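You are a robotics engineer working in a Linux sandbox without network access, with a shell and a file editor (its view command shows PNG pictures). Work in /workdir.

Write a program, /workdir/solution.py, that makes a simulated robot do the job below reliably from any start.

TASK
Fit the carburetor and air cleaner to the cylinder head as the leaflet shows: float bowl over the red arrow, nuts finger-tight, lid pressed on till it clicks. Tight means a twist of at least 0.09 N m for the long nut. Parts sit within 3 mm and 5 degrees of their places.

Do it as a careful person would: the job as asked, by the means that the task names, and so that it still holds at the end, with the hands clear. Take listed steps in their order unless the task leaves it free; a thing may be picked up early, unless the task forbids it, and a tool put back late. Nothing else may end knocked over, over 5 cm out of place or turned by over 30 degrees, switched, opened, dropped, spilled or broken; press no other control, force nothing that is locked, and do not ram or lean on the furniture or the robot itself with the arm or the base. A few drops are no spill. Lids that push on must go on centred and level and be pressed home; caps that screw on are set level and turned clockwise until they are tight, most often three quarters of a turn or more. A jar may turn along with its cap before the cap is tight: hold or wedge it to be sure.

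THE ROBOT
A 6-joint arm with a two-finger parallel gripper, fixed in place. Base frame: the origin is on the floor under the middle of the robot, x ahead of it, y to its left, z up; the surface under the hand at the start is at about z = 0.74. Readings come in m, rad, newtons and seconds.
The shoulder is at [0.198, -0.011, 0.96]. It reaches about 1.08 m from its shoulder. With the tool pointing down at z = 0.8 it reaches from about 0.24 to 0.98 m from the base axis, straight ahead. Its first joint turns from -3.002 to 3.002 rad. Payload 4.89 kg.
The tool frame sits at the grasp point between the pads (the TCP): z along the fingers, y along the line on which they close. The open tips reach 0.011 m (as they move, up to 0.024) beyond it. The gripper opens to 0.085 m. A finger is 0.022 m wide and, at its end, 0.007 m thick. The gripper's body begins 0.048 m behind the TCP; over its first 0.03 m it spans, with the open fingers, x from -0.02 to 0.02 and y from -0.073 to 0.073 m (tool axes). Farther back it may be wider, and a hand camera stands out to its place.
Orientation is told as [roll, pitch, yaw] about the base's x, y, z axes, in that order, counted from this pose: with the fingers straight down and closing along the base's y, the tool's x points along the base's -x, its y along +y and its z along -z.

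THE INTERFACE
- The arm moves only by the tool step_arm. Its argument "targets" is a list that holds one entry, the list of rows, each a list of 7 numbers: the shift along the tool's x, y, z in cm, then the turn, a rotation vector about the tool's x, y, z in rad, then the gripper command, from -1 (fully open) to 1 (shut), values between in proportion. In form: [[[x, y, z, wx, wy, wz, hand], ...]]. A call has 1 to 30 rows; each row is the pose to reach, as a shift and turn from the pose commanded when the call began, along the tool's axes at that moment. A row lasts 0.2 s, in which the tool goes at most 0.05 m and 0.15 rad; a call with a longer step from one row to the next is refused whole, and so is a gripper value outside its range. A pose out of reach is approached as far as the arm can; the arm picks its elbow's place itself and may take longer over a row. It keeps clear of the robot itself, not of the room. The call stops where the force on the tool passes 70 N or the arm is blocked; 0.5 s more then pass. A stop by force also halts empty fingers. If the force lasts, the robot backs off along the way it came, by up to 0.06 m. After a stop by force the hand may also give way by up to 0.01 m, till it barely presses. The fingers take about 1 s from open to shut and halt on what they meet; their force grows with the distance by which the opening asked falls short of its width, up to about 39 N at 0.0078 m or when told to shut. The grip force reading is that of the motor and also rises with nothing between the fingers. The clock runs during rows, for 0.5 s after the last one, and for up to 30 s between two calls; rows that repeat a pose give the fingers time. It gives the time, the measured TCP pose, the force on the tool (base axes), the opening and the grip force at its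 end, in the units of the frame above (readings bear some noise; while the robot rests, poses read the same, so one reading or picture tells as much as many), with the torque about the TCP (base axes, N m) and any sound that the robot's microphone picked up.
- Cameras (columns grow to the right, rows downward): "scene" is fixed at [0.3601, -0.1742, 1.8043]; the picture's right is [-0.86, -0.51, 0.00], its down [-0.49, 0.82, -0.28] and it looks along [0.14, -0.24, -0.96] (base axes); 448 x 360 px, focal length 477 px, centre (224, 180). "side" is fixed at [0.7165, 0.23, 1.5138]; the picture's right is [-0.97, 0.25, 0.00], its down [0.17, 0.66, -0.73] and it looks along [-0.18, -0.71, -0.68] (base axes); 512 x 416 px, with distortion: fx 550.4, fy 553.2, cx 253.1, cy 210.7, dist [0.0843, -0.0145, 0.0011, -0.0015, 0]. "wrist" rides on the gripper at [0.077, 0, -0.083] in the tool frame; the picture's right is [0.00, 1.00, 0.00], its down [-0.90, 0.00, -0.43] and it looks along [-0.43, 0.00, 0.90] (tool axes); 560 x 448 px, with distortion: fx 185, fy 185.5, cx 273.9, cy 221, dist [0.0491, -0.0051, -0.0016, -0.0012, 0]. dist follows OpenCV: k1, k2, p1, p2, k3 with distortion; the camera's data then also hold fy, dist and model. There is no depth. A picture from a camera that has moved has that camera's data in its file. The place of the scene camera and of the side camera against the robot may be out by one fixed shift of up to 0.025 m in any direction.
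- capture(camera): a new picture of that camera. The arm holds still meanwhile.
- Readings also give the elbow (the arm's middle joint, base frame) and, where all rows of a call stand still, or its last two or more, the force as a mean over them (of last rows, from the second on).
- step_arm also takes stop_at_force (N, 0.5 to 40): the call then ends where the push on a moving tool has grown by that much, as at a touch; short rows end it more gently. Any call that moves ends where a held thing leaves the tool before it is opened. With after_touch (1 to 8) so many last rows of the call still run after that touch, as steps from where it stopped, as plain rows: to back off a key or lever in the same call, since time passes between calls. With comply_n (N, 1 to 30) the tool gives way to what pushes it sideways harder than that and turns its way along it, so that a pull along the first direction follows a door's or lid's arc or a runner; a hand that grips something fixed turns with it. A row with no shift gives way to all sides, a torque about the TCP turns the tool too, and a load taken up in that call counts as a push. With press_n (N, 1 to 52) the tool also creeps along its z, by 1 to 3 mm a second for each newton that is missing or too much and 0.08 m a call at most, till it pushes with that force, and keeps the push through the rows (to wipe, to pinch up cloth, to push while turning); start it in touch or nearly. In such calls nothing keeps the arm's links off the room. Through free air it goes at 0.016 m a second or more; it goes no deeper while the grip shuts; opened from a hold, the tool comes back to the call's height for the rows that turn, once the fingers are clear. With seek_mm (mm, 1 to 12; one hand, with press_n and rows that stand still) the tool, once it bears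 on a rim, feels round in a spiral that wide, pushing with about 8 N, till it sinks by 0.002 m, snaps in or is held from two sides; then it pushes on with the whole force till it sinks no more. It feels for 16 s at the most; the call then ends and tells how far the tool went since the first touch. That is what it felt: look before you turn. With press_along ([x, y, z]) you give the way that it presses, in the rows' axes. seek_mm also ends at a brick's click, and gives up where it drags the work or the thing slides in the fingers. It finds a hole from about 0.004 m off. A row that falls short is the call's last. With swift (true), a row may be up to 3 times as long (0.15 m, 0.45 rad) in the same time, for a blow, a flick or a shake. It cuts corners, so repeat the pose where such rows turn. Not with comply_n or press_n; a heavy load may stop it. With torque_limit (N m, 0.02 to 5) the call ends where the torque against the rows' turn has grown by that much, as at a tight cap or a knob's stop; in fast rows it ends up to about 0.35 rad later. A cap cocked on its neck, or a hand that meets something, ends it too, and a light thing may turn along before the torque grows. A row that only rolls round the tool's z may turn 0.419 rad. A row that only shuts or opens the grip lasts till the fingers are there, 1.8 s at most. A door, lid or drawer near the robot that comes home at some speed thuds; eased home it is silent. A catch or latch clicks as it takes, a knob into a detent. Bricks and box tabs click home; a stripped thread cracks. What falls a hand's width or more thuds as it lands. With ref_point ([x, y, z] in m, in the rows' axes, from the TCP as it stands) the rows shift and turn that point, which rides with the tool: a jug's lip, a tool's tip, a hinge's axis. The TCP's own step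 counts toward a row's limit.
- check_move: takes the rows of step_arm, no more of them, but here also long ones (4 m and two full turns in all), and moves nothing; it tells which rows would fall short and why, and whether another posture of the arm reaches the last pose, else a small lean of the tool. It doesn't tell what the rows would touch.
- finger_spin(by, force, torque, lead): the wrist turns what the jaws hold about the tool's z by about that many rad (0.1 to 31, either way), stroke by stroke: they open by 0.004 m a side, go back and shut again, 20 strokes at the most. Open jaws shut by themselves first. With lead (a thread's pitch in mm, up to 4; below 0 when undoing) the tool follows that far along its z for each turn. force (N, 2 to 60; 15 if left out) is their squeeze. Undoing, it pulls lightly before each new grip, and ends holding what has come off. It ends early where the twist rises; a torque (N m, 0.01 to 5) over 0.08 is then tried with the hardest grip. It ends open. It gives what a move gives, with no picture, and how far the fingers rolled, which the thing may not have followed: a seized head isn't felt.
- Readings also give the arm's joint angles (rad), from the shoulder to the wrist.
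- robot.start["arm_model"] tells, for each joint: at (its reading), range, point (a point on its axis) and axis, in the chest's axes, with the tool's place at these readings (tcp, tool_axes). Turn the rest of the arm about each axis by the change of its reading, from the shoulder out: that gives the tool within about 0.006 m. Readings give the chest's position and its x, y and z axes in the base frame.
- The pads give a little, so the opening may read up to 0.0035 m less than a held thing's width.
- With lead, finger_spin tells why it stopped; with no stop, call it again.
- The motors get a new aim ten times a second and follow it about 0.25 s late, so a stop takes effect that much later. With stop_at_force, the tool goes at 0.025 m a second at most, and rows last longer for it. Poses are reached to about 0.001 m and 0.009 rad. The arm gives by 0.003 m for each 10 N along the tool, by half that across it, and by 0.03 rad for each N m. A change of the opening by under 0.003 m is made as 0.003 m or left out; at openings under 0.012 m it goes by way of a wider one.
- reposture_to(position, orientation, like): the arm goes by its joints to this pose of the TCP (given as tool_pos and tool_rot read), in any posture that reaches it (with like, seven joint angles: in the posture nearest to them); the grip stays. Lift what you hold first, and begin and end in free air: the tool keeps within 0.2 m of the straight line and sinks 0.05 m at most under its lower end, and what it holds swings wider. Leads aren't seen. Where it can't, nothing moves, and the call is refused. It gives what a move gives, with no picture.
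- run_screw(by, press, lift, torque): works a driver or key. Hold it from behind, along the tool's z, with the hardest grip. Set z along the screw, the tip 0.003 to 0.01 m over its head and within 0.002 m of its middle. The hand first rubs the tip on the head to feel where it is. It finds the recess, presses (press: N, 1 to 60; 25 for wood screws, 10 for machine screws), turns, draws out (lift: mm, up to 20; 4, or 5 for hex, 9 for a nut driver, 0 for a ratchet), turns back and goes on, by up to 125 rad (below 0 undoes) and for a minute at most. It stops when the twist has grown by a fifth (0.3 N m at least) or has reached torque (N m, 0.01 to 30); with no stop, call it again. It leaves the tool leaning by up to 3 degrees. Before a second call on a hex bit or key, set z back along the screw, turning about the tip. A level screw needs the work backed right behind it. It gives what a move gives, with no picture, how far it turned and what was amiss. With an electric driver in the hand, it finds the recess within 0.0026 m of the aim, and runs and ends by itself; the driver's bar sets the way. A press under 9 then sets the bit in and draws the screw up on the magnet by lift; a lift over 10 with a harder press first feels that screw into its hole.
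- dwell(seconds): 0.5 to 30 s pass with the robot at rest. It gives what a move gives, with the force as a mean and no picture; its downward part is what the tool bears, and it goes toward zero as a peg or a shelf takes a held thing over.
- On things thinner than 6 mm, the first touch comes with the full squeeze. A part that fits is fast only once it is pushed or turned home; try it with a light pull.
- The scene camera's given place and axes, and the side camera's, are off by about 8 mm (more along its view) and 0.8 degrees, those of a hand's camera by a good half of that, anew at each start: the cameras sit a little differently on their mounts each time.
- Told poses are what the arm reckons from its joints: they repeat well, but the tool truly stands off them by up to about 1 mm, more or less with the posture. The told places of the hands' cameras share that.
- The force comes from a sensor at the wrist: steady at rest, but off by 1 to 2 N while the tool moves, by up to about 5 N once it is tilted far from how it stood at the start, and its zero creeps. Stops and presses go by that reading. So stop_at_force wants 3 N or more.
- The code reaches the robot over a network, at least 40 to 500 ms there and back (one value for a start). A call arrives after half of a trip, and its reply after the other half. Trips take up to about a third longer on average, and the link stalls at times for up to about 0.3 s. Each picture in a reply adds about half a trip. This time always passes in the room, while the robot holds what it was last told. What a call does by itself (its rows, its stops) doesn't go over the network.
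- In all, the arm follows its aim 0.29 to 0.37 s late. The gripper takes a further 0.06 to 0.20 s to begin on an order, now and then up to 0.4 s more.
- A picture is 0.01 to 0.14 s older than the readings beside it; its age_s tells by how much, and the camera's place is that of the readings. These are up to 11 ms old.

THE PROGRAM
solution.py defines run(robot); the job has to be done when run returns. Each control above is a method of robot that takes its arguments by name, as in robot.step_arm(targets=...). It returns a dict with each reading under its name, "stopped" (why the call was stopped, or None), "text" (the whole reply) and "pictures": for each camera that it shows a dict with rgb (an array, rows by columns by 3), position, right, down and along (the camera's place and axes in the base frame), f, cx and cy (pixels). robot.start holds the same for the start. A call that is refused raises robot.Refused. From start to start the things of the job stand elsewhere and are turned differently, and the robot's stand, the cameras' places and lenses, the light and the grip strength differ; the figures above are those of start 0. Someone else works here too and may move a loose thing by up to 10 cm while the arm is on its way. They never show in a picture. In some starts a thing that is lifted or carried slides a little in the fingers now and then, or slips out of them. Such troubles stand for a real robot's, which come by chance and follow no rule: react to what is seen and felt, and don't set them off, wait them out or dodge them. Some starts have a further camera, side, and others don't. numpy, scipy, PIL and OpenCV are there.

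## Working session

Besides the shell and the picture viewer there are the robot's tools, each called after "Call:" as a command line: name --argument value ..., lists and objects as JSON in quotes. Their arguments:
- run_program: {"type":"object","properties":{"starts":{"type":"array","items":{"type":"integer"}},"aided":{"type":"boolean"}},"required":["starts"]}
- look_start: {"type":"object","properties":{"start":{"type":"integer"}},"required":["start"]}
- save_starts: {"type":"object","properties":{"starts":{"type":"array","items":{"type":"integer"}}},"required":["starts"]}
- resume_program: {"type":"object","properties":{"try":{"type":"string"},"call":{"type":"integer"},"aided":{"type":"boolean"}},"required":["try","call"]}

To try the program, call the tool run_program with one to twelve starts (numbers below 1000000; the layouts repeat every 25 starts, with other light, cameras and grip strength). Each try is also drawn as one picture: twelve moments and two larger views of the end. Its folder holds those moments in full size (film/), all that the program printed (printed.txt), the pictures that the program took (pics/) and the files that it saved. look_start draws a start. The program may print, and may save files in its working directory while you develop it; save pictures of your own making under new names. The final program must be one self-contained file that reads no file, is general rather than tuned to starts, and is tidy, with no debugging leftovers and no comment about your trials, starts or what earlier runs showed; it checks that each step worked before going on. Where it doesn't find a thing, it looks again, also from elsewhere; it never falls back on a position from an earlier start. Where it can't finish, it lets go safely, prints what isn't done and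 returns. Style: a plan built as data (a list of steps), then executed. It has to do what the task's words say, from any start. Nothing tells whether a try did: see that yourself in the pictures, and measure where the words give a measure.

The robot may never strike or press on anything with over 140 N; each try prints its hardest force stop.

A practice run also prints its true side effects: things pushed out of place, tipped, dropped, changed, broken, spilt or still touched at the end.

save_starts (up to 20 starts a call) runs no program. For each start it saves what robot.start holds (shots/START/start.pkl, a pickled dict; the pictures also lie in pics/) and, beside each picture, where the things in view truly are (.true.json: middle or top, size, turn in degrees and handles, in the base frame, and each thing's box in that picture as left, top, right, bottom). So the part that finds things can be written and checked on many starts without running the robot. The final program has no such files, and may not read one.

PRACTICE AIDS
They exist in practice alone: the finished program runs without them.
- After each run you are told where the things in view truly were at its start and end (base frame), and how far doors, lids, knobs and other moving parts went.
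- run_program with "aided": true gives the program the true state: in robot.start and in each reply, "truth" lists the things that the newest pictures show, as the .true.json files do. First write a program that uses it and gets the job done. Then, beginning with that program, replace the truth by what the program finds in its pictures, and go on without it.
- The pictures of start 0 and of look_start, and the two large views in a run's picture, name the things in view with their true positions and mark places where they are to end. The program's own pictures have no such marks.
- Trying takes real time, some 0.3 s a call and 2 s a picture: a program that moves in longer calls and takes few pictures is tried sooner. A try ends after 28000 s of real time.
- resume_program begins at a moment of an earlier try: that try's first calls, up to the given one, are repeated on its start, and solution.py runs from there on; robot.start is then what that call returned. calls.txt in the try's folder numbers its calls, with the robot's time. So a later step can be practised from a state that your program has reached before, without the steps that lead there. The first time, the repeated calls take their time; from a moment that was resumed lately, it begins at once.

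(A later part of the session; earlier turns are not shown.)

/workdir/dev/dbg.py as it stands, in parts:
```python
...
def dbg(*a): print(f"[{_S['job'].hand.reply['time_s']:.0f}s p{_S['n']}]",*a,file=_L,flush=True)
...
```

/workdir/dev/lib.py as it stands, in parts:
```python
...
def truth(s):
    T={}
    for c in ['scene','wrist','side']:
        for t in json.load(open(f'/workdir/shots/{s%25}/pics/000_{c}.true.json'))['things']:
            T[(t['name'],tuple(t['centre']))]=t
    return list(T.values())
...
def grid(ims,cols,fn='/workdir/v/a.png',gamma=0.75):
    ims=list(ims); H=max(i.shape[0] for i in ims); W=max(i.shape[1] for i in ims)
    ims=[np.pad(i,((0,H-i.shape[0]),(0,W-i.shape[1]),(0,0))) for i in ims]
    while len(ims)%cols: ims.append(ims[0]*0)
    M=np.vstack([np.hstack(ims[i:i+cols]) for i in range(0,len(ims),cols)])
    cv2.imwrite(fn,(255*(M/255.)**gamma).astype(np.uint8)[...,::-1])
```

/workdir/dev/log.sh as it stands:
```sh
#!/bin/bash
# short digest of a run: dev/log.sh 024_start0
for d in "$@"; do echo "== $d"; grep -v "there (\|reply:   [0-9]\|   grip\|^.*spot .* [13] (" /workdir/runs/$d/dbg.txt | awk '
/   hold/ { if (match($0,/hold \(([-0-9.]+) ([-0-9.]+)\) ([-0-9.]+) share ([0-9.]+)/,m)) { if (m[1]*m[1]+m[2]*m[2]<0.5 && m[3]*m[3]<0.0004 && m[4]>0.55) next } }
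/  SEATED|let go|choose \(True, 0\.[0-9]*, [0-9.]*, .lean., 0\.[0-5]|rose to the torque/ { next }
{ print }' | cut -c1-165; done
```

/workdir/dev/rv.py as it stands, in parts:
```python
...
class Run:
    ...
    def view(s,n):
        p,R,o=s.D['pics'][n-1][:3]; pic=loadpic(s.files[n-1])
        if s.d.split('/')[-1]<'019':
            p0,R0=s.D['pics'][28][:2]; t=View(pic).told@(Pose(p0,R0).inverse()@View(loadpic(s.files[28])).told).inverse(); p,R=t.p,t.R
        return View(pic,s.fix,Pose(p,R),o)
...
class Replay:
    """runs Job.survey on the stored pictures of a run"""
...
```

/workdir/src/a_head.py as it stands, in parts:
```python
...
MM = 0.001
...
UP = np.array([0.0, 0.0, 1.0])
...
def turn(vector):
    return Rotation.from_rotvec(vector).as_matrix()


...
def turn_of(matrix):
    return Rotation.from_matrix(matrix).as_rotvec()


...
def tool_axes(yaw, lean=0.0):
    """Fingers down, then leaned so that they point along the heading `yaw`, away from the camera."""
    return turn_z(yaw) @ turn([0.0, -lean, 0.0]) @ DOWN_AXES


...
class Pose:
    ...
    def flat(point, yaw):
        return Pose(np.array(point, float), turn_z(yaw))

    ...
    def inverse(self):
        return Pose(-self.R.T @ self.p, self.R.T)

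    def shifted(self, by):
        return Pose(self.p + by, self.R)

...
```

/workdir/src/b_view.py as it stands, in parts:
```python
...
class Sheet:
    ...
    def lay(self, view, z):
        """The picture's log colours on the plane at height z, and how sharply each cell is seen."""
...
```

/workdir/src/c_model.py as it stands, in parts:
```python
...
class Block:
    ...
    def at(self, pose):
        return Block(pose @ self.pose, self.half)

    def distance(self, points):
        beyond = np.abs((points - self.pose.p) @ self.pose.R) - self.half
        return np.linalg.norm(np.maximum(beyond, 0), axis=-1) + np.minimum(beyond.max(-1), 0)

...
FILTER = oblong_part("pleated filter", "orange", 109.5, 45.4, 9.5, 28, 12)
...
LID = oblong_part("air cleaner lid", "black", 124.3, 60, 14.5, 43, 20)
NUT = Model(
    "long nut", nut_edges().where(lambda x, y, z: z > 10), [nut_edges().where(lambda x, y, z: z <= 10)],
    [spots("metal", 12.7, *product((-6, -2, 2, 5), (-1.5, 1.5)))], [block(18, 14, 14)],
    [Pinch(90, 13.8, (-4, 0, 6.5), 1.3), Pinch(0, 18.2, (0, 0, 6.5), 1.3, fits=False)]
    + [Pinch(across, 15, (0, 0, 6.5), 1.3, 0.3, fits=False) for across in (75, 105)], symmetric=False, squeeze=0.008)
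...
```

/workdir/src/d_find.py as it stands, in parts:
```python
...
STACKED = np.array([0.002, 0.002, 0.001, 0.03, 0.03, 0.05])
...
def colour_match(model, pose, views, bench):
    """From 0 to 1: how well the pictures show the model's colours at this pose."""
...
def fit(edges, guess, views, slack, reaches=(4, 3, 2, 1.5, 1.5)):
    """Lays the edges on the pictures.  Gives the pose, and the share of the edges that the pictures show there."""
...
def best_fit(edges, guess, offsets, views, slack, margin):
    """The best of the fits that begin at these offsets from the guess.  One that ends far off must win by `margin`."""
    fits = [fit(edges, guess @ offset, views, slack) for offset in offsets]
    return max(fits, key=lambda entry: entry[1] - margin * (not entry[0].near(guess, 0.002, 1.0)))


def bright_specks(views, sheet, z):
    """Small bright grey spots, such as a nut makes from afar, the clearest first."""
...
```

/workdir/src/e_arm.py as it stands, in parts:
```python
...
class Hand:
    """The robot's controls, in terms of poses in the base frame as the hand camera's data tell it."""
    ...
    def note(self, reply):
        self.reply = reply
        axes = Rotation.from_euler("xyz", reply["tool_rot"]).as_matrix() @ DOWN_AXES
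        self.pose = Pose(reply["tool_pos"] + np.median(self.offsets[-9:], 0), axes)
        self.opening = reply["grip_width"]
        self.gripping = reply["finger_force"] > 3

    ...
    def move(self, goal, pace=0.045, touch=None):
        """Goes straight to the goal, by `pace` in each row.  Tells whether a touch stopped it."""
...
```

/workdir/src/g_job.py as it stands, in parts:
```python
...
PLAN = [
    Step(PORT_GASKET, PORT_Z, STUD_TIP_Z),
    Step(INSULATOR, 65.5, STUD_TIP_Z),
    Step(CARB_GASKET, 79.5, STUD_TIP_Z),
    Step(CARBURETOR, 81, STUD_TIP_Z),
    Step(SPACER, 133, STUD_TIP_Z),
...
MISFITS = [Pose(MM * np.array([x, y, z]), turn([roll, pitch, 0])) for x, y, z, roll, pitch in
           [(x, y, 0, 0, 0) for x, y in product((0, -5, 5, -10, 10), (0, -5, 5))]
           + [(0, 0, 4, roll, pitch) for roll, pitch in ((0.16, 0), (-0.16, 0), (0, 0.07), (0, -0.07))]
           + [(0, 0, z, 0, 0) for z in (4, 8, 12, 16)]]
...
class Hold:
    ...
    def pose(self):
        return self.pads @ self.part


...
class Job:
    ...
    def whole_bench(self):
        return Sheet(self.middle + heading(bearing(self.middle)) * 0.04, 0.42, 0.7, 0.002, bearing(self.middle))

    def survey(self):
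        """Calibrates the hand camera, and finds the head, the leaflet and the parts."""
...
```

Call:
run_program --starts '[0,1,2,3]' --aided true

```text
start 0: the program ran to its end; ended at 580 s after 286 calls; force stops 0; side effects: none; picture: runs/024_start0/film.png
truly, at the start (base frame, m): port gasket middle [0.648, -0.263, 0.755], turned -125.0 degrees; insulator block middle [0.844, -0.29, 0.747], turned -170.0 degrees; carburetor gasket middle [0.702, -0.299, 0.755], turned -125.0 degrees; carburetor middle [0.54, -0.23, 0.766], turned -161.0 degrees; spacer plate middle [0.755, -0.336, 0.756], turned -125.0 degrees; air cleaner base middle [0.354, -0.468, 0.746], turned -21.0 degrees; pleated filter middle [0.525, -0.573, 0.754], turned -55.0 degrees; foam pad middle [0.211, -0.57, 0.744], turned 56.0 degrees; long nut middle [0.599, -0.481, 0.747], turned -63.0 degrees; long nut middle [0.311, -0.68, 0.747], turned 88.0 degrees; air cleaner lid middle [0.358, -0.793, 0.761], turned 115.0 degrees
truly, at the end (base frame, m): port gasket middle [0.577, -0.365, 0.805], turned -137.0 degrees; insulator block middle [0.585, -0.373, 0.812], turned -136.0 degrees; carburetor gasket middle [0.576, -0.364, 0.82], turned -134.0 degrees; carburetor middle [0.565, -0.358, 0.847], turned -133.0 degrees; spacer plate middle [0.756, -0.336, 0.756], turned -125.0 degrees; air cleaner base middle [0.354, -0.468, 0.746], turned -21.0 degrees; pleated filter middle [0.525, -0.573, 0.754], turned -55.0 degrees; foam pad middle [0.211, -0.57, 0.744], turned 56.0 degrees; long nut middle [0.599, -0.481, 0.747], turned -63.0 degrees; long nut middle [0.311, -0.68, 0.747], turned 88.0 degrees; air cleaner lid middle [0.358, -0.793, 0.761], turned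 115.0 degrees; gasket stand middle [0.702, -0.299, 0.747], turned -125.0 degrees; carburetor leaflet middle [0.794, -0.634, 0.873], turned -135.0 degrees
port gasket: fitted
insulator block: fitted
carburetor gasket: fitted
carburetor: it is not in its place
carburetor: the arm fell short of a pose
carburetor: the arm fell short of a pose
carburetor: it was not found
Stopped: the carburetor could not be fitted.  Not done: carburetor, spacer plate, air cleaner base, long nut, long nut, pleated filter, foam pad, air cleaner lid.

start 1: the program ran to its end; ended at 759 s after 306 calls; force stops 0; side effects: none; picture: runs/024_start1/film.png
truly, at the start (base frame, m): port gasket middle [0.72, 0.372, 0.755], turned -112.0 degrees; insulator block middle [0.895, 0.551, 0.747], turned -127.0 degrees; carburetor gasket middle [0.781, 0.349, 0.755], turned -112.0 degrees; carburetor middle [0.624, 0.369, 0.766], turned 27.0 degrees; spacer plate middle [0.841, 0.325, 0.756], turned -112.0 degrees; air cleaner base middle [0.595, 0.065, 0.746], turned 101.0 degrees; pleated filter middle [0.732, -0.136, 0.754], turned 63.0 degrees; foam pad middle [0.929, 0.018, 0.744], turned -144.0 degrees; long nut middle [0.856, 0.159, 0.747], turned 16.0 degrees; long nut middle [0.852, -0.066, 0.747], turned 75.0 degrees; air cleaner lid middle [0.955, -0.19, 0.761], turned -51.0 degrees
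truly, at the end (base frame, m): port gasket middle [0.765, 0.2, 0.805], turned -90.0 degrees; insulator block middle [0.777, 0.199, 0.812], turned -90.0 degrees; carburetor gasket middle [0.765, 0.2, 0.82], turned -90.0 degrees; carburetor middle [0.752, 0.197, 0.847], turned -90.0 degrees; spacer plate middle [0.765, 0.2, 0.875], turned -88.0 degrees; air cleaner base middle [0.765, 0.2, 0.883], turned 90.0 degrees; pleated filter middle [0.732, -0.136, 0.754], turned 63.0 degrees; foam pad middle [0.929, 0.018, 0.744], turned -144.0 degrees; long nut middle [0.856, 0.159, 0.747], turned 16.0 degrees; long nut middle [0.765, 0.221, 0.89], turned 138.0 degrees; air cleaner lid middle [0.955, -0.19, 0.761], turned -51.0 degrees; gasket stand middle [0.78, 0.349, 0.747], turned -112.0 degrees
port gasket: fitted
insulator block: fitted
carburetor gasket: fitted
carburetor: fitted
spacer plate: fitted
air cleaner base: fitted
long nut: fitted
long nut: there is no place to look from
long nut: there is no place to look from
long nut: there is no place to look from
long nut: there is no place to look from
Stopped: the long nut could not be fitted.  Not done: long nut, pleated filter, foam pad, air cleaner lid.

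start 2: the program ran to its end; ended at 1332 s after 557 calls; force stops 0; side effects: none; picture: runs/024_start2/film.png
truly, at the start (base frame, m): port gasket middle [0.521, 0.274, 0.755], turned -56.0 degrees; insulator block middle [0.717, 0.516, 0.747], turned 90.0 degrees; carburetor gasket middle [0.575, 0.31, 0.755], turned -56.0 degrees; carburetor middle [0.725, 0.198, 0.766], turned 2.0 degrees; spacer plate middle [0.628, 0.347, 0.756], turned -56.0 degrees; air cleaner base middle [0.496, -0.013, 0.746], turned 93.0 degrees; pleated filter middle [0.733, 0.068, 0.754], turned -136.0 degrees; foam pad middle [0.438, -0.213, 0.744], turned 27.0 degrees; long nut middle [0.752, -0.185, 0.747], turned 27.0 degrees; long nut middle [0.613, -0.297, 0.747], turned 111.0 degrees; air cleaner lid middle [0.817, -0.296, 0.761], turned 163.0 degrees
truly, at the end (base frame, m): port gasket middle [0.615, 0.15, 0.805], turned -90.0 degrees; insulator block middle [0.627, 0.15, 0.812], turned -89.0 degrees; carburetor gasket middle [0.615, 0.149, 0.82], turned -90.0 degrees; carburetor middle [0.602, 0.147, 0.847], turned -90.0 degrees; spacer plate middle [0.616, 0.15, 0.875], turned -90.0 degrees; air cleaner base middle [0.615, 0.151, 0.883], turned 90.0 degrees; pleated filter middle [0.615, 0.15, 0.895], turned 90.0 degrees; foam pad middle [0.615, 0.15, 0.913], turned -89.0 degrees; long nut middle [0.615, 0.129, 0.89], turned 93.0 degrees; long nut middle [0.615, 0.172, 0.89], turned 55.0 degrees; air cleaner lid middle [0.615, 0.151, 0.902], turned -90.0 degrees; gasket stand middle [0.574, 0.31, 0.747], turned -56.0 degrees; carburetor leaflet middle [0.955, 0.027, 0.873], turned -87.0 degrees
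port gasket: fitted
insulator block: fitted
carburetor gasket: fitted
carburetor: fitted
spacer plate: fitted
air cleaner base: fitted
long nut: fitted
long nut: fitted
pleated filter: it is not in its place
pleated filter: it is not in its place
pleated filter: fitted
foam pad: fitted
air cleaner lid: fitted

start 3: the program ran to its end; ended at 1300 s after 492 calls; force stops 0; side effects: none; picture: runs/024_start3/film.png
truly, at the start (base frame, m): port gasket middle [0.778, -0.296, 0.755], turned -136.0 degrees; insulator block middle [0.696, -0.248, 0.747], turned -14.0 degrees; carburetor gasket middle [0.823, -0.343, 0.755], turned -136.0 degrees; carburetor middle [0.936, -0.221, 0.766], turned 31.0 degrees; spacer plate middle [0.869, -0.39, 0.756], turned -136.0 degrees; air cleaner base middle [0.481, -0.584, 0.746], turned 105.0 degrees; pleated filter middle [0.252, -0.679, 0.754], turned -84.0 degrees; foam pad middle [0.279, -0.446, 0.744], turned -13.0 degrees; long nut middle [0.433, -0.829, 0.747], turned 43.0 degrees; long nut middle [0.441, -0.71, 0.747], turned -10.0 degrees; air cleaner lid middle [0.515, -0.875, 0.761], turned -138.0 degrees
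truly, at the end (base frame, m): port gasket middle [0.683, -0.399, 0.805], turned -135.0 degrees; insulator block middle [0.691, -0.408, 0.812], turned -135.0 degrees; carburetor gasket middle [0.683, -0.4, 0.82], turned -136.0 degrees; carburetor middle [0.671, -0.393, 0.847], turned -136.0 degrees; spacer plate middle [0.683, -0.4, 0.875], turned -135.0 degrees; air cleaner base middle [0.682, -0.4, 0.883], turned 44.0 degrees; pleated filter middle [0.683, -0.4, 0.895], turned 45.0 degrees; foam pad middle [0.684, -0.399, 0.913], turned 45.0 degrees; long nut middle [0.698, -0.384, 0.89], turned 92.0 degrees; long nut middle [0.667, -0.415, 0.89], turned 122.0 degrees; air cleaner lid middle [0.682, -0.4, 0.902], turned 44.0 degrees; gasket stand middle [0.823, -0.343, 0.747], turned -136.0 degrees; carburetor leaflet middle [0.794, -0.691, 0.873], turned -130.0 degrees
port gasket: fitted
insulator block: fitted
carburetor gasket: fitted
carburetor: fitted
spacer plate: fitted
air cleaner base: fitted
long nut: fitted
long nut: fitted
pleated filter: fitted
foam pad: fitted
air cleaner lid: fitted
```

```bash
cd /workdir; dev/log.sh 024_start0 024_start1 024_start2 024_start3
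```

```text
== 024_start0
[81s p12] SURVEY [ 1.054 -2.529  5.398 -1.093 -5.908 -5.561] 0.7403 (577.6 -364.2 739.6) rv(0.001 -0.001 -2.355) 0.78 11 missing []
[200s p26]     reply: stopped in row 11: touch as was asked; the c   (0.4 0.2 133.9) [0.0, -0.5, 0.4] 0.0589
[201s p26]     reply: stopped in row 5: touch as was asked; the co   (0.4 0.1 133.9) [-0.2, -0.6, 0.1] 0.0589
[203s p26]     reply: stopped in row 4: touch as was asked; the co   (0.4 0.1 133.9) [0.0, -0.6, 0.0] 0.0589
[335s p42]     reply: stopped in row 11: touch as was asked; the c   (-0.1 -0.0 133.9) [-0.1, -0.1, -2.5] 0.0589
[337s p42]     reply: stopped in row 4: touch as was asked; the co   (-0.1 -0.1 133.9) [-0.2, -0.3, -2.5] 0.0589
[338s p42]     reply: stopped in row 4: touch as was asked; the co   (-0.2 -0.0 133.9) [-0.2, -0.2, -2.6] 0.0589
[352s p44]   NOT SEATED carburetor (0.0 -0.1 0.7) rv(-0.001 0.001 2.355) 0.25 TRUE (566.0 -356.0 898.0) yaw -135 tilt 5
[352s p44] !! TROUBLE carry_out it is not in its place
[360s p45] spot carburetor 1 None None TRUE (566.0 -357.0 847.0) yaw -136 tilt 0
[375s p48] spot carburetor 3 None None TRUE (566.0 -357.0 847.0) yaw -136 tilt 0
[396s p54] spot carburetor 6 (1058.3 -381.4 740.2) rv(-0.000 -0.000 -2.230) 0.19 TRUE (566.0 -357.0 847.0) yaw -136 tilt 0
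[402s p55] spot carburetor 1 None None TRUE (566.0 -357.0 847.0) yaw -136 tilt 0
[434s p62] spot carburetor 7 (551.6 -330.7 740.9) rv(-0.000 -0.000 -1.907) 0.22 TRUE (566.0 -357.0 847.0) yaw -136 tilt 0
[445s p62]    short: at (553.9 -335.0 858.6) rv(0.866 2.812 -0.101) goal (555.6 -333.3 854.3) rv(0.860 2.821 -0.086) gap (0.004905132015530713, 0.012941867216665754)
[445s p62]     every row is in reach
[445s p62] !! TROUBLE travel the arm fell short of a pose
[456s p62]    short: at (554.7 -334.8 863.4) rv(0.867 2.813 -0.103) goal (555.6 -333.3 860.0) rv(0.860 2.821 -0.086) gap (0.0037847325000138422, 0.013652851104185274
[456s p62]     every row is in reach
[456s p62] !! TROUBLE travel the arm fell short of a pose
[464s p63] spot carburetor 1 None None TRUE (566.0 -357.0 847.0) yaw -136 tilt 0
[473s p66] spot carburetor 3 None None TRUE (566.0 -357.0 847.0) yaw -136 tilt 0
[494s p72] spot carburetor 6 (1060.5 -378.7 740.3) rv(-0.000 -0.000 -2.218) 0.18 TRUE (566.0 -357.0 847.0) yaw -136 tilt 0
[501s p73] spot carburetor 1 None None TRUE (566.0 -357.0 847.0) yaw -136 tilt 0
[533s p80] spot carburetor 7 (547.4 -336.3 740.3) rv(0.000 0.000 -1.934) 0.22 TRUE (566.0 -357.0 847.0) yaw -136 tilt 0
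[540s p81] spot carburetor 1 None None TRUE (566.0 -358.0 847.0) yaw -134 tilt 0
[568s p88] spot carburetor 7 (559.8 -353.7 740.2) rv(0.000 0.000 -2.764) 0.22 TRUE (565.0 -358.0 847.0) yaw -133 tilt 0
[576s p89] spot carburetor 1 None None TRUE (565.0 -358.0 847.0) yaw -133 tilt 0
[576s p89] !! TROUBLE find it was not found
== 024_start1
[76s p12] SURVEY [-3.855 -3.417  6.33   9.481  1.7    3.605] 0.7397 (765.8 199.6 739.2) rv(0.000 -0.000 -1.572) 0.79 11 missing []
[174s p26]    hold (0.2 -0.1) 0.022 share 0.75 0.75 n=191 TRUE (-0.6 11.4 7.6) tilt 1
[476s p63]    flipped 0.54 flange to -105
[750s p72] !! TROUBLE find there is no place to look from
[752s p72] !! TROUBLE find there is no place to look from
[755s p72] !! TROUBLE find there is no place to look from
[757s p72] !! TROUBLE find there is no place to look from
== 024_start2
[74s p12] SURVEY [-2.12   0.863 -1.219 -7.735 -4.819  1.74 ] 0.7396 (615.3 150.5 739.8) rv(0.001 0.000 -1.570) 0.71 11 missing []
[99s p18]    hold (0.1 0.2) 0.030 share 0.67 0.67 n=162 TRUE (-0.4 0.2 1.2) tilt 0
[153s p25]    hold (0.2 -0.2) -0.000 share 0.52 0.52 n=236 TRUE (-0.6 12.6 8.2) tilt 0
[166s p26]    hold (0.2 0.0) 0.012 share 0.50 0.50 n=236 TRUE (0.7 12.8 8.1) tilt 0
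[179s p26]     reply: stopped in row 10: touch as was asked; the c   (-0.7 0.1 133.0) [0.1, 0.1, 0.5] 0.0588
[180s p26]     reply: stopped in row 4: touch as was asked; the co   (-0.7 0.1 133.0) [0.0, 0.1, 0.7] 0.0588
[181s p26]     reply: stopped in row 3: touch as was asked; the co   (-0.4 0.4 133.0) [-0.1, 0.0, 0.7] 0.0588
[220s p34]    hold (0.1 0.2) 0.023 share 0.69 0.69 n=163 TRUE (-0.4 -1.1 1.9) tilt 1
[232s p34]     reply: stopped in row 10: touch as was asked; the c   (-0.5 0.7 133.6) [-0.3, 0.3, 0.7] 0.0608
[234s p34]     reply: stopped in row 3: touch as was asked; the co   (-0.5 0.7 133.1) [0.1, 0.4, 0.7] 0.0608
[235s p34]     reply: stopped in row 4: touch as was asked; the co   (-0.4 0.6 132.8) [-0.1, 0.2, 0.6] 0.0608
[339s p50]    hold (0.0 0.3) -0.010 share 0.51 0.51 n=160 TRUE (-0.6 0.1 3.5) tilt 0
[455s p63]    flipped 0.37 flange to -70
[491s p68]    hold (-0.4 -0.3) 0.020 share 0.63 0.63 n=96 TRUE (1.9 -0.2 5.9) tilt 0
[502s p68]     reply: stopped in row 2: touch as was asked; the co   (-21.5 -0.3 148.8) [-2.3, -1.8, 0.8] 0.014
[503s p68]     reply: stopped in row 2: touch as was asked; the co   (-21.5 -0.4 148.8) [-2.2, -1.6, 1.0] 0.014
[755s p75]    flipped 0.38 flange to -154
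[789s p80]    hold (0.8 0.6) -0.003 share 0.78 0.78 n=66 TRUE (-1.6 0.2 6.2) tilt 0
[1030s p90]    hold (-0.3 0.9) -0.013 share 0.72 0.72 n=93 TRUE (0.5 0.1 15.7) tilt 0
[1040s p90]     reply: stopped in row 2: touch as was asked; the co   (-0.6 0.7 147.4) [0.0, 0.2, 0.8] 0.0444
[1043s p91]    hold (-0.5 1.3) -0.020 share 0.72 0.72 n=93 TRUE (1.1 -0.0 16.2) tilt 1
[1054s p91]     reply: stopped in row 2: touch as was asked; the co   (-0.2 0.6 147.2) [0.1, -0.2, 1.4] 0.0444
[1056s p92]    hold (-0.6 1.4) -0.022 share 0.73 0.73 n=93 TRUE (0.5 -0.4 16.7) tilt 1
[1066s p92]     reply: stopped in row 4: touch as was asked; the co   (0.4 0.1 146.4) [-1.1, -0.2, -0.2] 0.0444
[1069s p92]     reply: stopped in row 6: touch as was asked; the co   (0.4 -0.0 143.6) [-0.1, 0.9, 1.5] 0.0448
[1070s p92]     reply: stopped in row 3: touch as was asked; the co   (0.5 0.2 143.5) [-0.1, 0.5, 0.7] 0.0448
[1084s p94]   NOT SEATED pleated filter (2.2 0.4 144.3) rv(0.020 -0.062 0.008) 0.63 TRUE (615.0 149.0 899.0) yaw 90 tilt 4
[1084s p94] !! TROUBLE carry_out it is not in its place
[1117s p99]     reply: stopped in row 5: touch as was asked; the co   (-1.2 0.4 143.0) [0.2, 0.1, 0.9] 0.0448
[1119s p99]     reply: stopped in row 2: touch as was asked; the co   (-1.1 0.4 143.0) [0.2, 0.1, 0.7] 0.0448
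[1133s p101]   NOT SEATED pleated filter (0.6 0.4 144.1) rv(0.001 -0.063 -0.002) 0.67 TRUE (615.0 151.0 899.0) yaw 90 tilt 4
[1133s p101] !! TROUBLE carry_out it is not in its place
[1207s p113]    hold (-0.1 1.2) -0.003 share 0.78 0.78 n=94 TRUE (-0.5 -0.7 4.6) tilt 0
[1220s p114]    hold (0.1 1.2) -0.007 share 0.78 0.78 n=94 TRUE (0.5 0.3 4.7) tilt 1
[1315s p124]     reply: stopped in row 4: touch as was asked; the co   (614.6 150.4 948.5) [-0.1, -0.1, 1.8] 0.0304
[1321s p124]     reply:  snap  (614.5 150.6 946.8) [-8.0, -0.6, 34.4] 0.0292
[1322s p124]     reply: stopped in row 5: the held thing left the to   (614.7 150.7 970.3) [-0.5, 0.0, 0.5] 0.0304
== 024_start3
[76s p12] SURVEY [ 1.857  1.492 -7.661 -0.299  7.527  5.518] 0.7397 (683.0 -398.4 739.3) rv(0.000 0.001 -2.356) 0.78 11 missing []
[184s p26]     reply: stopped in row 10: touch as was asked; the c   (-0.6 -0.1 133.6) [0.0, -0.6, 0.2] 0.0588
[185s p26]     reply: stopped in row 5: touch as was asked; the co   (-0.6 -0.2 133.6) [-0.1, -1.0, 0.2] 0.0588
[187s p26]     reply: stopped in row 5: touch as was asked; the co   (-0.6 -0.2 133.6) [0.0, -0.7, 0.5] 0.0588
[482s p63]    flipped 0.45 flange to -137
[791s p75]    flipped 0.53 flange to 170
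[1159s p101]   choose (False, 3.44, 0.0631, 'lean', 0.32)
[1182s p105]    hold (-0.3 2.9) 0.001 share 0.26 0.58 n=74 TRUE (-1.3 1.6 23.1) tilt 4
[1182s p105]   free place (477.7 -721.3 739.7) rv(0.000 0.000 0.733)
[1190s p106]    hold (-0.4 2.9) -0.001 share 0.67 0.67 n=74 TRUE (-1.4 1.3 22.3) tilt 4
[1198s p106]     reply: stopped in row 2: touch as was asked; the co   (373.5 82.6 1.6) [1.1, -1.5, -0.4] 0.0648
[1284s p114]     reply: stopped in row 5: touch as was asked; the co   (682.8 -399.5 948.4) [0.1, -0.3, 0.6] 0.0303
[1287s p114]     reply:  snap  (682.3 -399.2 946.8) [-1.5, 1.0, 19.2] 0.0273
```

```bash
cd /workdir; cat > solution.py <<'E'
import numpy as np
def run(robot):
    np.set_printoptions(precision=2,suppress=True,linewidth=200)
    def go(*row,n=3):
        r=robot.step_arm(targets=[[list(row)+[-1]]*n]); return np.array(r['tool_pos'])*1000,np.array(r['tool_rot'])*1000
    for k in range(3): go(0,0,0,0,0,0.15); 
    p0,r0=go(0,0,3,0,0,0.1)
    def series(tag,row,n):
        p0,r0=go(0,0,0,0,0,0); out=[go(*row) for _ in range(n)]
        print(tag,' '.join('(%.1f %.1f %.1f|%.0f %.0f %.0f)'%(*(p-p0),*(r-r0)) for p,r in out))
    series('x .2mm',(0.02,0,0,0,0,0),12)
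    series('z 2.1mm',(0,0,0.21,0,0,0),8)
    series('x 3.2mm',(0.32,0,0,0,0,0),8)
    series('ry .002',(0,0,0,0,0.002,0),10)
    series('rz .002',(0,0,0,0,0,0.002),10)
E
```

```text
(no output)
```

Call:
run_program --starts '[0]'

```text
start 0: the program ran to its end; ended at 94 s after 57 calls; force stops 0; side effects: none; picture: runs/025_start0/film.png
truly, at the start (base frame, m): port gasket middle [0.648, -0.263, 0.755], turned -125.0 degrees; insulator block middle [0.844, -0.29, 0.747], turned -170.0 degrees; carburetor gasket middle [0.702, -0.299, 0.755], turned -125.0 degrees; carburetor middle [0.54, -0.23, 0.766], turned -161.0 degrees; spacer plate middle [0.755, -0.336, 0.756], turned -125.0 degrees; air cleaner base middle [0.354, -0.468, 0.746], turned -21.0 degrees; pleated filter middle [0.525, -0.573, 0.754], turned -55.0 degrees; foam pad middle [0.211, -0.57, 0.744], turned 56.0 degrees; long nut middle [0.599, -0.481, 0.747], turned -63.0 degrees; long nut middle [0.311, -0.68, 0.747], turned 88.0 degrees; air cleaner lid middle [0.358, -0.793, 0.761], turned 115.0 degrees
truly, at the end (base frame, m): port gasket middle [0.648, -0.263, 0.755], turned -125.0 degrees; insulator block middle [0.844, -0.29, 0.747], turned -170.0 degrees; carburetor gasket middle [0.702, -0.299, 0.755], turned -125.0 degrees; carburetor middle [0.54, -0.23, 0.766], turned -161.0 degrees; spacer plate middle [0.755, -0.336, 0.756], turned -125.0 degrees; air cleaner base middle [0.354, -0.468, 0.746], turned -21.0 degrees; pleated filter middle [0.525, -0.573, 0.754], turned -55.0 degrees; foam pad middle [0.211, -0.57, 0.744], turned 56.0 degrees; long nut middle [0.599, -0.481, 0.747], turned -63.0 degrees; long nut middle [0.311, -0.68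, 0.747], turned 88.0 degrees; air cleaner lid middle [0.358, -0.793, 0.761], turned 115.0 degrees
x .2mm (0.0 0.0 0.0|0 0 0) (0.0 0.0 0.0|0 0 0) (-0.5 1.0 -0.1|0 0 0) (-0.5 1.0 -0.1|0 0 0) (-0.5 1.0 -0.1|0 0 0) (-0.5 1.0 -0.1|0 0 0) (-0.5 1.0 -0.1|0 0 0) (-0.5 1.0 -0.1|0 0 0) (-2.0 1.4 0.1|0 0 0) (-1.9 1.4 0.1|0 0 0) (-1.9 1.4 0.1|0 0 0) (-1.9 1.4 0.1|0 0 0)
z 2.1mm (0.1 0.0 -1.7|0 0 0) (0.1 0.0 -3.8|0 0 0) (0.1 -0.2 -6.0|0 0 0) (-0.1 -0.1 -7.9|0 0 0) (0.2 -0.2 -9.6|0 0 0) (0.0 0.2 -12.5|0 0 0) (0.1 -0.1 -14.4|0 0 0) (0.4 -0.1 -16.4|0 0 0)
x 3.2mm (-2.7 2.1 0.1|0 0 0) (-5.9 4.0 0.1|0 0 0) (-8.7 5.2 -0.2|0 0 0) (-11.1 7.5 0.1|0 0 0) (-13.8 8.9 -0.2|0 0 0) (-17.0 10.5 -0.1|0 0 0) (-19.3 12.2 -0.3|0 0 0) (-22.2 13.6 -0.2|0 0 0)
ry .002 (0.0 0.0 0.0|0 0 0) (0.0 0.0 0.0|0 0 0) (0.1 0.0 0.0|4 7 0) (0.1 0.0 0.0|4 7 0) (0.1 0.0 0.0|4 7 0) (0.1 -0.1 0.0|4 7 0) (0.1 0.0 0.0|4 7 0) (0.2 -0.1 0.0|0 19 0) (0.2 -0.1 0.0|0 19 0) (0.2 -0.1 0.1|0 19 0)
rz .002 (0.0 0.0 0.0|0 0 0) (0.0 0.0 0.0|0 0 -9) (0.0 0.0 0.0|0 0 -9) (0.0 0.0 -0.1|0 0 -9) (0.0 0.0 0.0|0 0 -9) (0.0 0.0 0.0|0 0 -9) (0.0 0.0 -0.1|0 1 -17) (0.0 0.0 0.0|0 1 -17) (0.0 0.0 0.0|0 1 -17) (0.0 0.0 0.0|0 1 -17)
```

```bash
cd /workdir; cat > /tmp/x.py <<'E'

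def run(robot):
    np.set_printoptions(precision=1,suppress=True,linewidth=200)
    h=Hand(robot); rng=np.random.default_rng(1); c=np.array([.45,-.45,1.0])
    st={'aim':h.pose,'gain':1.0}
    def follow(poses,**o):
        steps=[st['aim'].inverse()@p for p in poses]
        h.note(robot.step_arm(targets=[[[*map(float,100*s.p),*map(float,turn_of(s.R)),-1.0] for s in steps]],**o))
        a=poses[-1]; g=st['gain']
        st['aim']=Pose(a.p+g*(h.pose.p-a.p),a.R@turn(g*turn_of(a.R.T@h.pose.R)))
    h.follow=follow
    for gain in (1.0,0.3,0.0):
        st['gain']=gain; E=[];Rr=[]
        for k in range(6):
            goal=Pose(c+rng.normal(size=3)*[.03,.03,0],tool_axes(rng.uniform(-1.5,0)))
            h.move(goal.shifted(UP*.02)); h.move(goal.shifted(UP*.008),0.002,4); e=[]
            for z in (6,4,2,0,-2):
                h.move(goal.shifted(UP*z*MM),0.0011,4); e.append((h.pose.p-goal.p-UP*z*MM)*1000); Rr.append(turn_of(goal.R.T@h.pose.R))
            E+=e
            if gain<1: print(gain,' '.join('(%.1f %.1f)'%tuple(x[:2]) for x in e))
        print('gain',gain,'rms',np.sqrt(np.mean(np.square(E),0)).round(2).tolist(),(np.sqrt(np.mean(np.square(Rr),0))*1000))
E
cat src/[a-f]_*.py /tmp/x.py > solution.py
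```

```text
(no output)
```

Call:
run_program --starts '[0]'

```text
start 0: the program ran to its end; ended at 228 s after 126 calls; force stops 0; side effects: none; picture: runs/026_start0/film.png
truly, at the start (base frame, m): port gasket middle [0.648, -0.263, 0.755], turned -125.0 degrees; insulator block middle [0.844, -0.29, 0.747], turned -170.0 degrees; carburetor gasket middle [0.702, -0.299, 0.755], turned -125.0 degrees; carburetor middle [0.54, -0.23, 0.766], turned -161.0 degrees; spacer plate middle [0.755, -0.336, 0.756], turned -125.0 degrees; air cleaner base middle [0.354, -0.468, 0.746], turned -21.0 degrees; pleated filter middle [0.525, -0.573, 0.754], turned -55.0 degrees; foam pad middle [0.211, -0.57, 0.744], turned 56.0 degrees; long nut middle [0.599, -0.481, 0.747], turned -63.0 degrees; long nut middle [0.311, -0.68, 0.747], turned 88.0 degrees; air cleaner lid middle [0.358, -0.793, 0.761], turned 115.0 degrees
truly, at the end (base frame, m): port gasket middle [0.648, -0.263, 0.755], turned -125.0 degrees; insulator block middle [0.844, -0.29, 0.747], turned -170.0 degrees; carburetor gasket middle [0.702, -0.299, 0.755], turned -125.0 degrees; carburetor middle [0.54, -0.23, 0.766], turned -161.0 degrees; spacer plate middle [0.755, -0.336, 0.756], turned -125.0 degrees; air cleaner base middle [0.354, -0.468, 0.746], turned -21.0 degrees; pleated filter middle [0.525, -0.573, 0.754], turned -55.0 degrees; foam pad middle [0.211, -0.57, 0.744], turned 56.0 degrees; long nut middle [0.599, -0.481, 0.747], turned -63.0 degrees; long nut middle [0.311, -0.68, 0.747], turned 88.0 degrees; air cleaner lid middle [0.358, -0.793, 0.761], turned 115.0 degrees; gasket stand middle [0.702, -0.299, 0.747], turned -125.0 degrees
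gain 1.0 rms [0.41, 0.3, 0.39] [3.5 3.9 2.8]
0.3 (-0.5 0.7) (-0.2 -0.1) (-0.1 -0.0) (-0.1 0.4) (0.0 -0.0)
0.3 (0.2 0.5) (0.3 0.1) (-0.3 -0.2) (-0.2 -0.0) (-0.4 -0.0)
0.3 (-0.3 -0.1) (-0.3 -0.1) (0.0 -0.3) (-0.1 -0.2) (-0.1 -0.4)
0.3 (0.2 -0.2) (0.4 -0.3) (0.3 -0.1) (0.3 -0.1) (0.3 -0.1)
0.3 (0.1 -0.3) (0.0 -0.1) (0.1 -0.2) (0.0 0.2) (-0.1 -0.0)
0.3 (0.1 -0.1) (0.1 -0.1) (0.0 0.2) (0.0 0.0) (0.0 0.2)
gain 0.3 rms [0.22, 0.23, 0.29] [3.6 2.8 2.1]
0.0 (-0.4 -0.3) (-0.3 -0.4) (-0.4 -0.4) (-0.5 -0.4) (-0.2 -0.3)
0.0 (-0.5 -0.1) (-0.4 -0.1) (-0.5 -0.1) (-0.3 -0.2) (-0.2 0.0)
0.0 (-0.2 -0.4) (-0.1 -0.3) (0.1 -0.3) (-0.0 -0.1) (-0.3 -0.5)
0.0 (-0.3 -0.2) (-0.2 -0.3) (-0.3 -0.2) (-0.2 -0.1) (-0.3 -0.2)
0.0 (-0.5 -0.6) (-0.4 -0.5) (-0.6 -0.5) (-0.3 -0.7) (-0.4 -0.8)
0.0 (-0.5 -0.2) (-0.5 -0.3) (-0.7 -0.1) (-0.3 -0.3) (-0.3 -0.5)
gain 0.0 rms [0.39, 0.37, 0.23] [1.6 2.6 2.6]
```

```bash
cd /workdir; cat > /tmp/t1.py <<'E'
exec(open('/workdir/dev/rv.py').read())
for s in (0,1,2,3):
    r=Run(f'/workdir/runs/024_start{s}'); j=Replay(r,s); j.survey()
    T=[np.array(t['centre']) for t in truth(s) if t['name']=='long nut']; 
    sp=bright_specks(j.overview,j.whole_bench(),j.z+.009)
    bl=j.fixed+[p.at(q) for st,q in j.places.items() if st.model is not NUT for p in st.model.bulk]
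    print(s,len(j.fixed),[(p[:2].round(2).tolist(),'NUT' if min(np.linalg.norm(p-t) for t in T)<.01 else 'blk' if any(b.distance(p)<.008 for b in bl) else '') for p in sp])
    if s==1:
        sh=j.whole_bench(); laid=[sh.lay(v,j.z+.009) for v in j.overview]; w=sum(b**2 for a,b in laid)[...,None]
        im=(np.exp(sum(a*b[...,None]**2 for a,b in laid)/(w+1e-6))-12).clip(0,255).astype(np.uint8)
        for k,p in enumerate(sp):
            c=(sh.frame.inverse()(p)[:2]/sh.step+sh.half).astype(int); cv2.circle(im,tuple(map(int,c)),9,(255,0,0),1); cv2.putText(im,str(k),(int(c[0])+9,int(c[1])),0,.4,(255,255,0))
        grid([cv2.resize(np.ascontiguousarray(im.transpose(1,0,2)),None,fx=1.6,fy=1.6)],1)
E
python3 /tmp/t1.py; grep "SEATED air cleaner base\|let go" runs/024_start[23]/dbg.txt | cut -c1-120 | grep -A7 "cleaner base"
```

```text
0 11 [([0.31, -0.68], 'NUT'), ([0.6, -0.48], 'NUT'), ([0.01, -0.6], ''), ([1.18, -0.25], ''), ([0.57, -0.23], 'blk'), ([0.65, -0.28], 'blk'), ([0.66, -0.25], 'blk'), ([0.2, -0.83], ''), ([0.61, -0.38], 'blk'), ([0.54, -0.23], 'blk'), ([-0.06, -0.54], ''), ([0.98, -0.07], '')]
1 11 [([0.85, -0.07], 'NUT'), ([1.01, 0.9], ''), ([0.86, 0.16], 'NUT'), ([0.81, 0.33], 'blk'), ([0.71, 0.36], 'blk'), ([0.37, 0.56], ''), ([1.16, 0.83], ''), ([0.73, 0.39], 'blk'), ([1.13, 0.68], ''), ([1.16, -0.06], 'blk'), ([0.58, -0.38], ''), ([0.84, 0.69], '')]
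2 11 [([0.61, -0.3], 'NUT'), ([0.75, -0.18], 'NUT'), ([0.48, -0.43], ''), ([0.53, 0.26], 'blk'), ([0.51, 0.29], 'blk'), ([0.68, -0.45], ''), ([0.6, 0.34], 'blk'), ([0.73, 0.22], 'blk'), ([0.64, 0.11], 'blk'), ([0.67, 0.09], 'blk'), ([1.05, -0.01], 'blk'), ([0.55, 0.22], 'blk')]
3 11 [([0.43, -0.83], 'NUT'), ([0.44, -0.71], 'NUT'), ([0.84, -0.37], 'blk'), ([0.77, -0.31], 'blk'), ([0.91, -0.21], 'blk'), ([0.79, -0.28], 'blk'), ([0.17, -1.26], ''), ([0.71, -0.37], 'blk'), ([0.87, -0.79], ''), ([0.68, -0.48], 'blk'), ([1.0, -0.11], ''), ([0.8, -0.84], 'blk')]
runs/024_start2/dbg.txt:[426s p60]   SEATED air cleaner base (-0.6 0.2 135.6) rv(0.004 0.038 -3.137) 0.52 TRUE (615.0 15
runs/024_start2/dbg.txt:[505s p68]   let go (-21.5 -0.4 148.8) rv(0.005 -0.000 -0.788)
runs/024_start2/dbg.txt:[802s p80]   let go (21.8 -0.7 147.1) rv(-0.007 0.001 -1.311)
runs/024_start2/dbg.txt:[1072s p92]   let go (0.5 0.2 143.5) rv(0.005 -0.007 -0.002)
runs/024_start2/dbg.txt:[1120s p99]   let go (-1.1 0.4 143.0) rv(0.001 -0.004 -0.003)
runs/024_start2/dbg.txt:[1167s p106]   let go (-0.7 0.1 140.6) rv(-0.003 -0.004 -0.001)
runs/024_start2/dbg.txt:[1232s p114]   let go (-0.5 -0.2 169.5) rv(-0.005 0.002 0.007)
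runs/024_start2/dbg.txt:[1292s p122]   let go (-1.1 -0.6 142.0) rv(-0.002 -0.007 0.001)
--
runs/024_start3/dbg.txt:[452s p60]   SEATED air cleaner base (0.2 0.4 136.6) rv(0.005 -0.022 3.137) 0.66 TRUE (683.0 -40
runs/024_start3/dbg.txt:[529s p68]   let go (-21.2 0.8 147.0) rv(0.007 0.002 -0.001)
runs/024_start3/dbg.txt:[837s p80]   let go (21.8 0.2 147.1) rv(0.005 0.006 -0.005)
runs/024_start3/dbg.txt:[1077s p90]   let go (0.1 0.5 141.4) rv(0.001 -0.003 -0.001)
runs/024_start3/dbg.txt:[1139s p98]   let go (-0.2 0.3 169.6) rv(0.003 -0.005 -0.006)
runs/024_start3/dbg.txt:[1200s p106]   let go (373.5 82.6 1.6) rv(-0.005 0.007 3.089)
runs/024_start3/dbg.txt:[1260s p112]   let go (0.0 0.5 142.4) rv(0.001 -0.002 -0.011)
```

View /workdir/v/a.png

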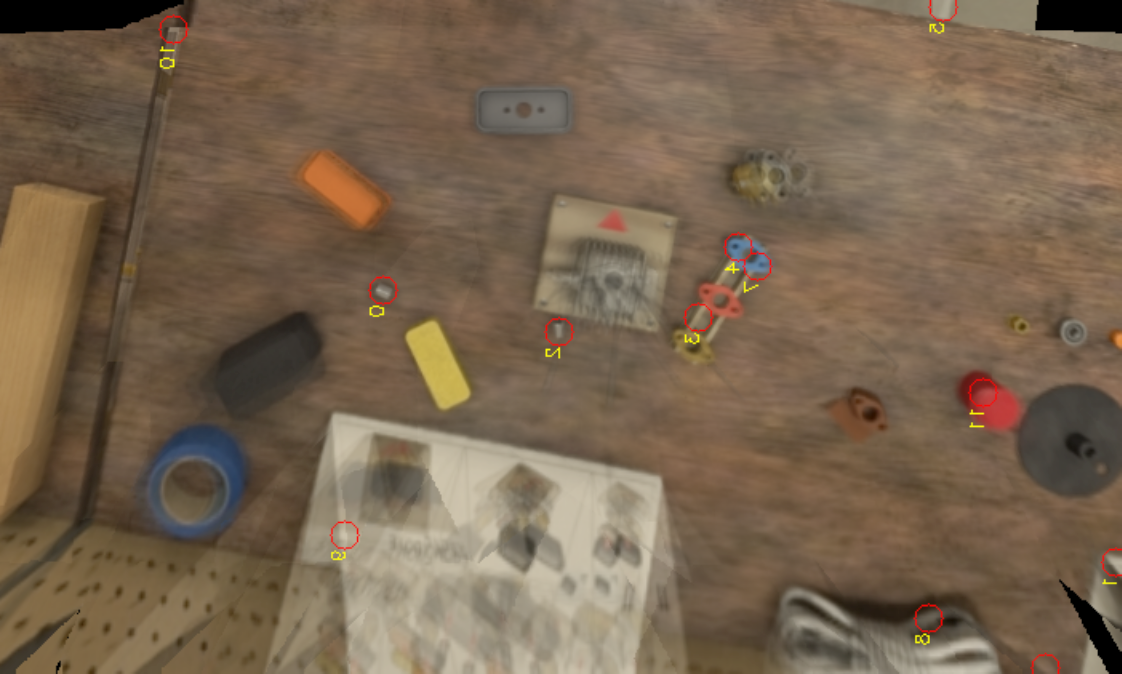

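```bash
cd /workdir; cat > /tmp/t1.py <<'E'
exec(open('/workdir/dev/rv.py').read())
import re
LEVEL=np.array([.002,.002,.0003,.003,.003,.05])
for d in ('022_start0','024_start1','024_start2','024_start3'):
    r=Run('/workdir/runs/'+d); out=[]; seen={}
    for l in open(r.d+'/dbg.txt'):
        m=re.match(r'\[\d+s p(\d+)\] +(NOT )?SEATED ([a-z ]+) \((\S+) (\S+) (\S+)\) rv\(\S+ \S+ (\S+)\).*tilt (\d+)',l)
        if not m or m[3]=='long nut': continue
        n=int(m[1]); st=[s for s in PLAN if s.model.name==m[3]][0]; views=[r.view(n-1),r.view(n)]
        z=141 if st.model is LID and seen.get('lid') else st.seat; seen['lid']=st.model is LID
        exp=r.head@Pose.flat(MM*UP*z,0 if abs(float(m[7]))<1.5 else np.pi); ed=st.model.top if st.model is FILTER else st.model.edges
        a,sa=fit(ed,exp,views,LEVEL); b,sb=best_fit(ed,exp,MISFITS,views,STACKED,0); e=exp.inverse()@b
        print(d[-6:],m[3][-8:],'tilt',m[8],f'level {sa:.2f} free {sb:.2f} dz {e.p[2]*1000:.1f} t {e.tilt:.3f} col {colour_match(st.model,a,views,r.bench):.2f}',((exp.inverse()@a).p[:2]*1000).round(1))
E
python3 /tmp/t1.py
```

```text
start0 t gasket tilt 0 level 0.73 free 0.77 dz 0.7 t 0.020 col 0.91 [-0.5  0.1]
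start0 or block tilt 0 level 0.69 free 0.71 dz -0.4 t 0.012 col 0.91 [ 0.6 -0.2]
start0 r gasket tilt 0 level 0.84 free 0.84 dz 0.3 t 0.010 col 0.94 [0.3 0.6]
start0 rburetor tilt 0 level 0.83 free 0.83 dz -0.2 t 0.002 col 0.99 [-0.5  0. ]
start0 er plate tilt 0 level 0.76 free 0.76 dz -0.3 t 0.002 col 0.95 [ 0.4 -0.1]
start0 ner base tilt 0 level 0.66 free 0.67 dz -0.2 t 0.001 col 0.97 [-0.3  0.6]
start0 d filter tilt 0 level 0.76 free 0.80 dz -0.3 t 0.032 col 1.00 [-0.  -0.4]
start0 d filter tilt 11 level 0.25 free 0.89 dz 4.1 t 0.188 col 1.00 [0.2 1.5]
start0 d filter tilt 0 level 0.76 free 0.82 dz -0.2 t 0.034 col 1.00 [-0.4  0.7]
start0 d filter tilt 4 level 0.43 free 0.80 dz 3.9 t 0.084 col 1.00 [0.9 1.4]
start1 t gasket tilt 0 level 0.73 free 0.79 dz 0.5 t 0.026 col 0.89 [0.3 0.5]
start1 or block tilt 0 level 0.72 free 0.72 dz -0.1 t 0.004 col 0.94 [ 0.3 -0.4]
start1 r gasket tilt 0 level 0.82 free 0.82 dz 0.5 t 0.008 col 0.87 [0.5 0.3]
start1 rburetor tilt 0 level 0.82 free 0.81 dz -0.5 t 0.008 col 0.99 [ 0.3 -0.2]
start1 er plate tilt 0 level 0.77 free 0.78 dz -0.1 t 0.012 col 0.94 [ 0.4 -0. ]
start1 ner base tilt 0 level 0.71 free 0.71 dz -0.4 t 0.005 col 0.93 [-0.3 -0.3]
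start2 t gasket tilt 0 level 0.58 free 0.61 dz -0.5 t 0.032 col 0.91 [-0.8 -0.1]
start2 or block tilt 0 level 0.51 free 0.52 dz -0.7 t 0.007 col 0.93 [-0.1  0.2]
start2 r gasket tilt 0 level 0.60 free 0.66 dz -1.0 t 0.018 col 0.87 [-0.8  0.5]
start2 rburetor tilt 0 level 0.58 free 0.72 dz -1.1 t 0.018 col 0.99 [ 0.2 -0.6]
start2 er plate tilt 0 level 0.61 free 0.64 dz -0.5 t 0.007 col 0.96 [0.  0.2]
start2 ner base tilt 0 level 0.50 free 0.52 dz -1.4 t 0.024 col 0.93 [0.8 0.4]
start2 d filter tilt 4 level 0.42 free 0.63 dz 3.3 t 0.066 col 0.98 [0.5 0.6]
start2 d filter tilt 4 level 0.46 free 0.66 dz 3.1 t 0.064 col 0.98 [-0.9  1.1]
start2 d filter tilt 0 level 0.72 free 0.78 dz -0.7 t 0.019 col 0.97 [-0.3  0.3]
start2 foam pad tilt 0 level 0.70 free 0.70 dz -0.3 t 0.010 col 0.99 [-0.5 -0.5]
start2 aner lid tilt 0 level 0.78 free 0.78 dz -1.0 t 0.011 col 0.98 [-0.3 -0.6]
start2 aner lid tilt 0 level 0.69 free 0.76 dz -1.1 t 0.010 col 0.98 [-0.8 -0.6]
start3 t gasket tilt 0 level 0.68 free 0.74 dz 0.4 t 0.032 col 0.93 [0.8 0.4]
start3 or block tilt 0 level 0.65 free 0.65 dz -0.2 t 0.007 col 0.95 [-0.3 -0.6]
start3 r gasket tilt 0 level 0.80 free 0.80 dz -0.2 t 0.011 col 0.87 [ 0.3 -0.3]
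start3 rburetor tilt 0 level 0.81 free 0.79 dz -0.6 t 0.011 col 0.99 [ 0.3 -0.1]
start3 er plate tilt 0 level 0.72 free 0.73 dz -0.6 t 0.008 col 0.96 [ 0.5 -0.3]
start3 ner base tilt 0 level 0.63 free 0.66 dz -0.4 t 0.014 col 0.95 [-0.2 -0.2]
start3 d filter tilt 0 level 0.72 free 0.83 dz -0.9 t 0.026 col 0.99 [-0.6  0. ]
start3 foam pad tilt 0 level 0.75 free 0.75 dz -0.3 t 0.004 col 1.00 [-1.2  0.3]
start3 aner lid tilt 0 level 0.82 free 0.81 dz -0.3 t 0.010 col 0.96 [0.5 0.3]
start3 aner lid tilt 0 level 0.82 free 0.82 dz -0.4 t 0.008 col 0.98 [0.2 0.3]
```

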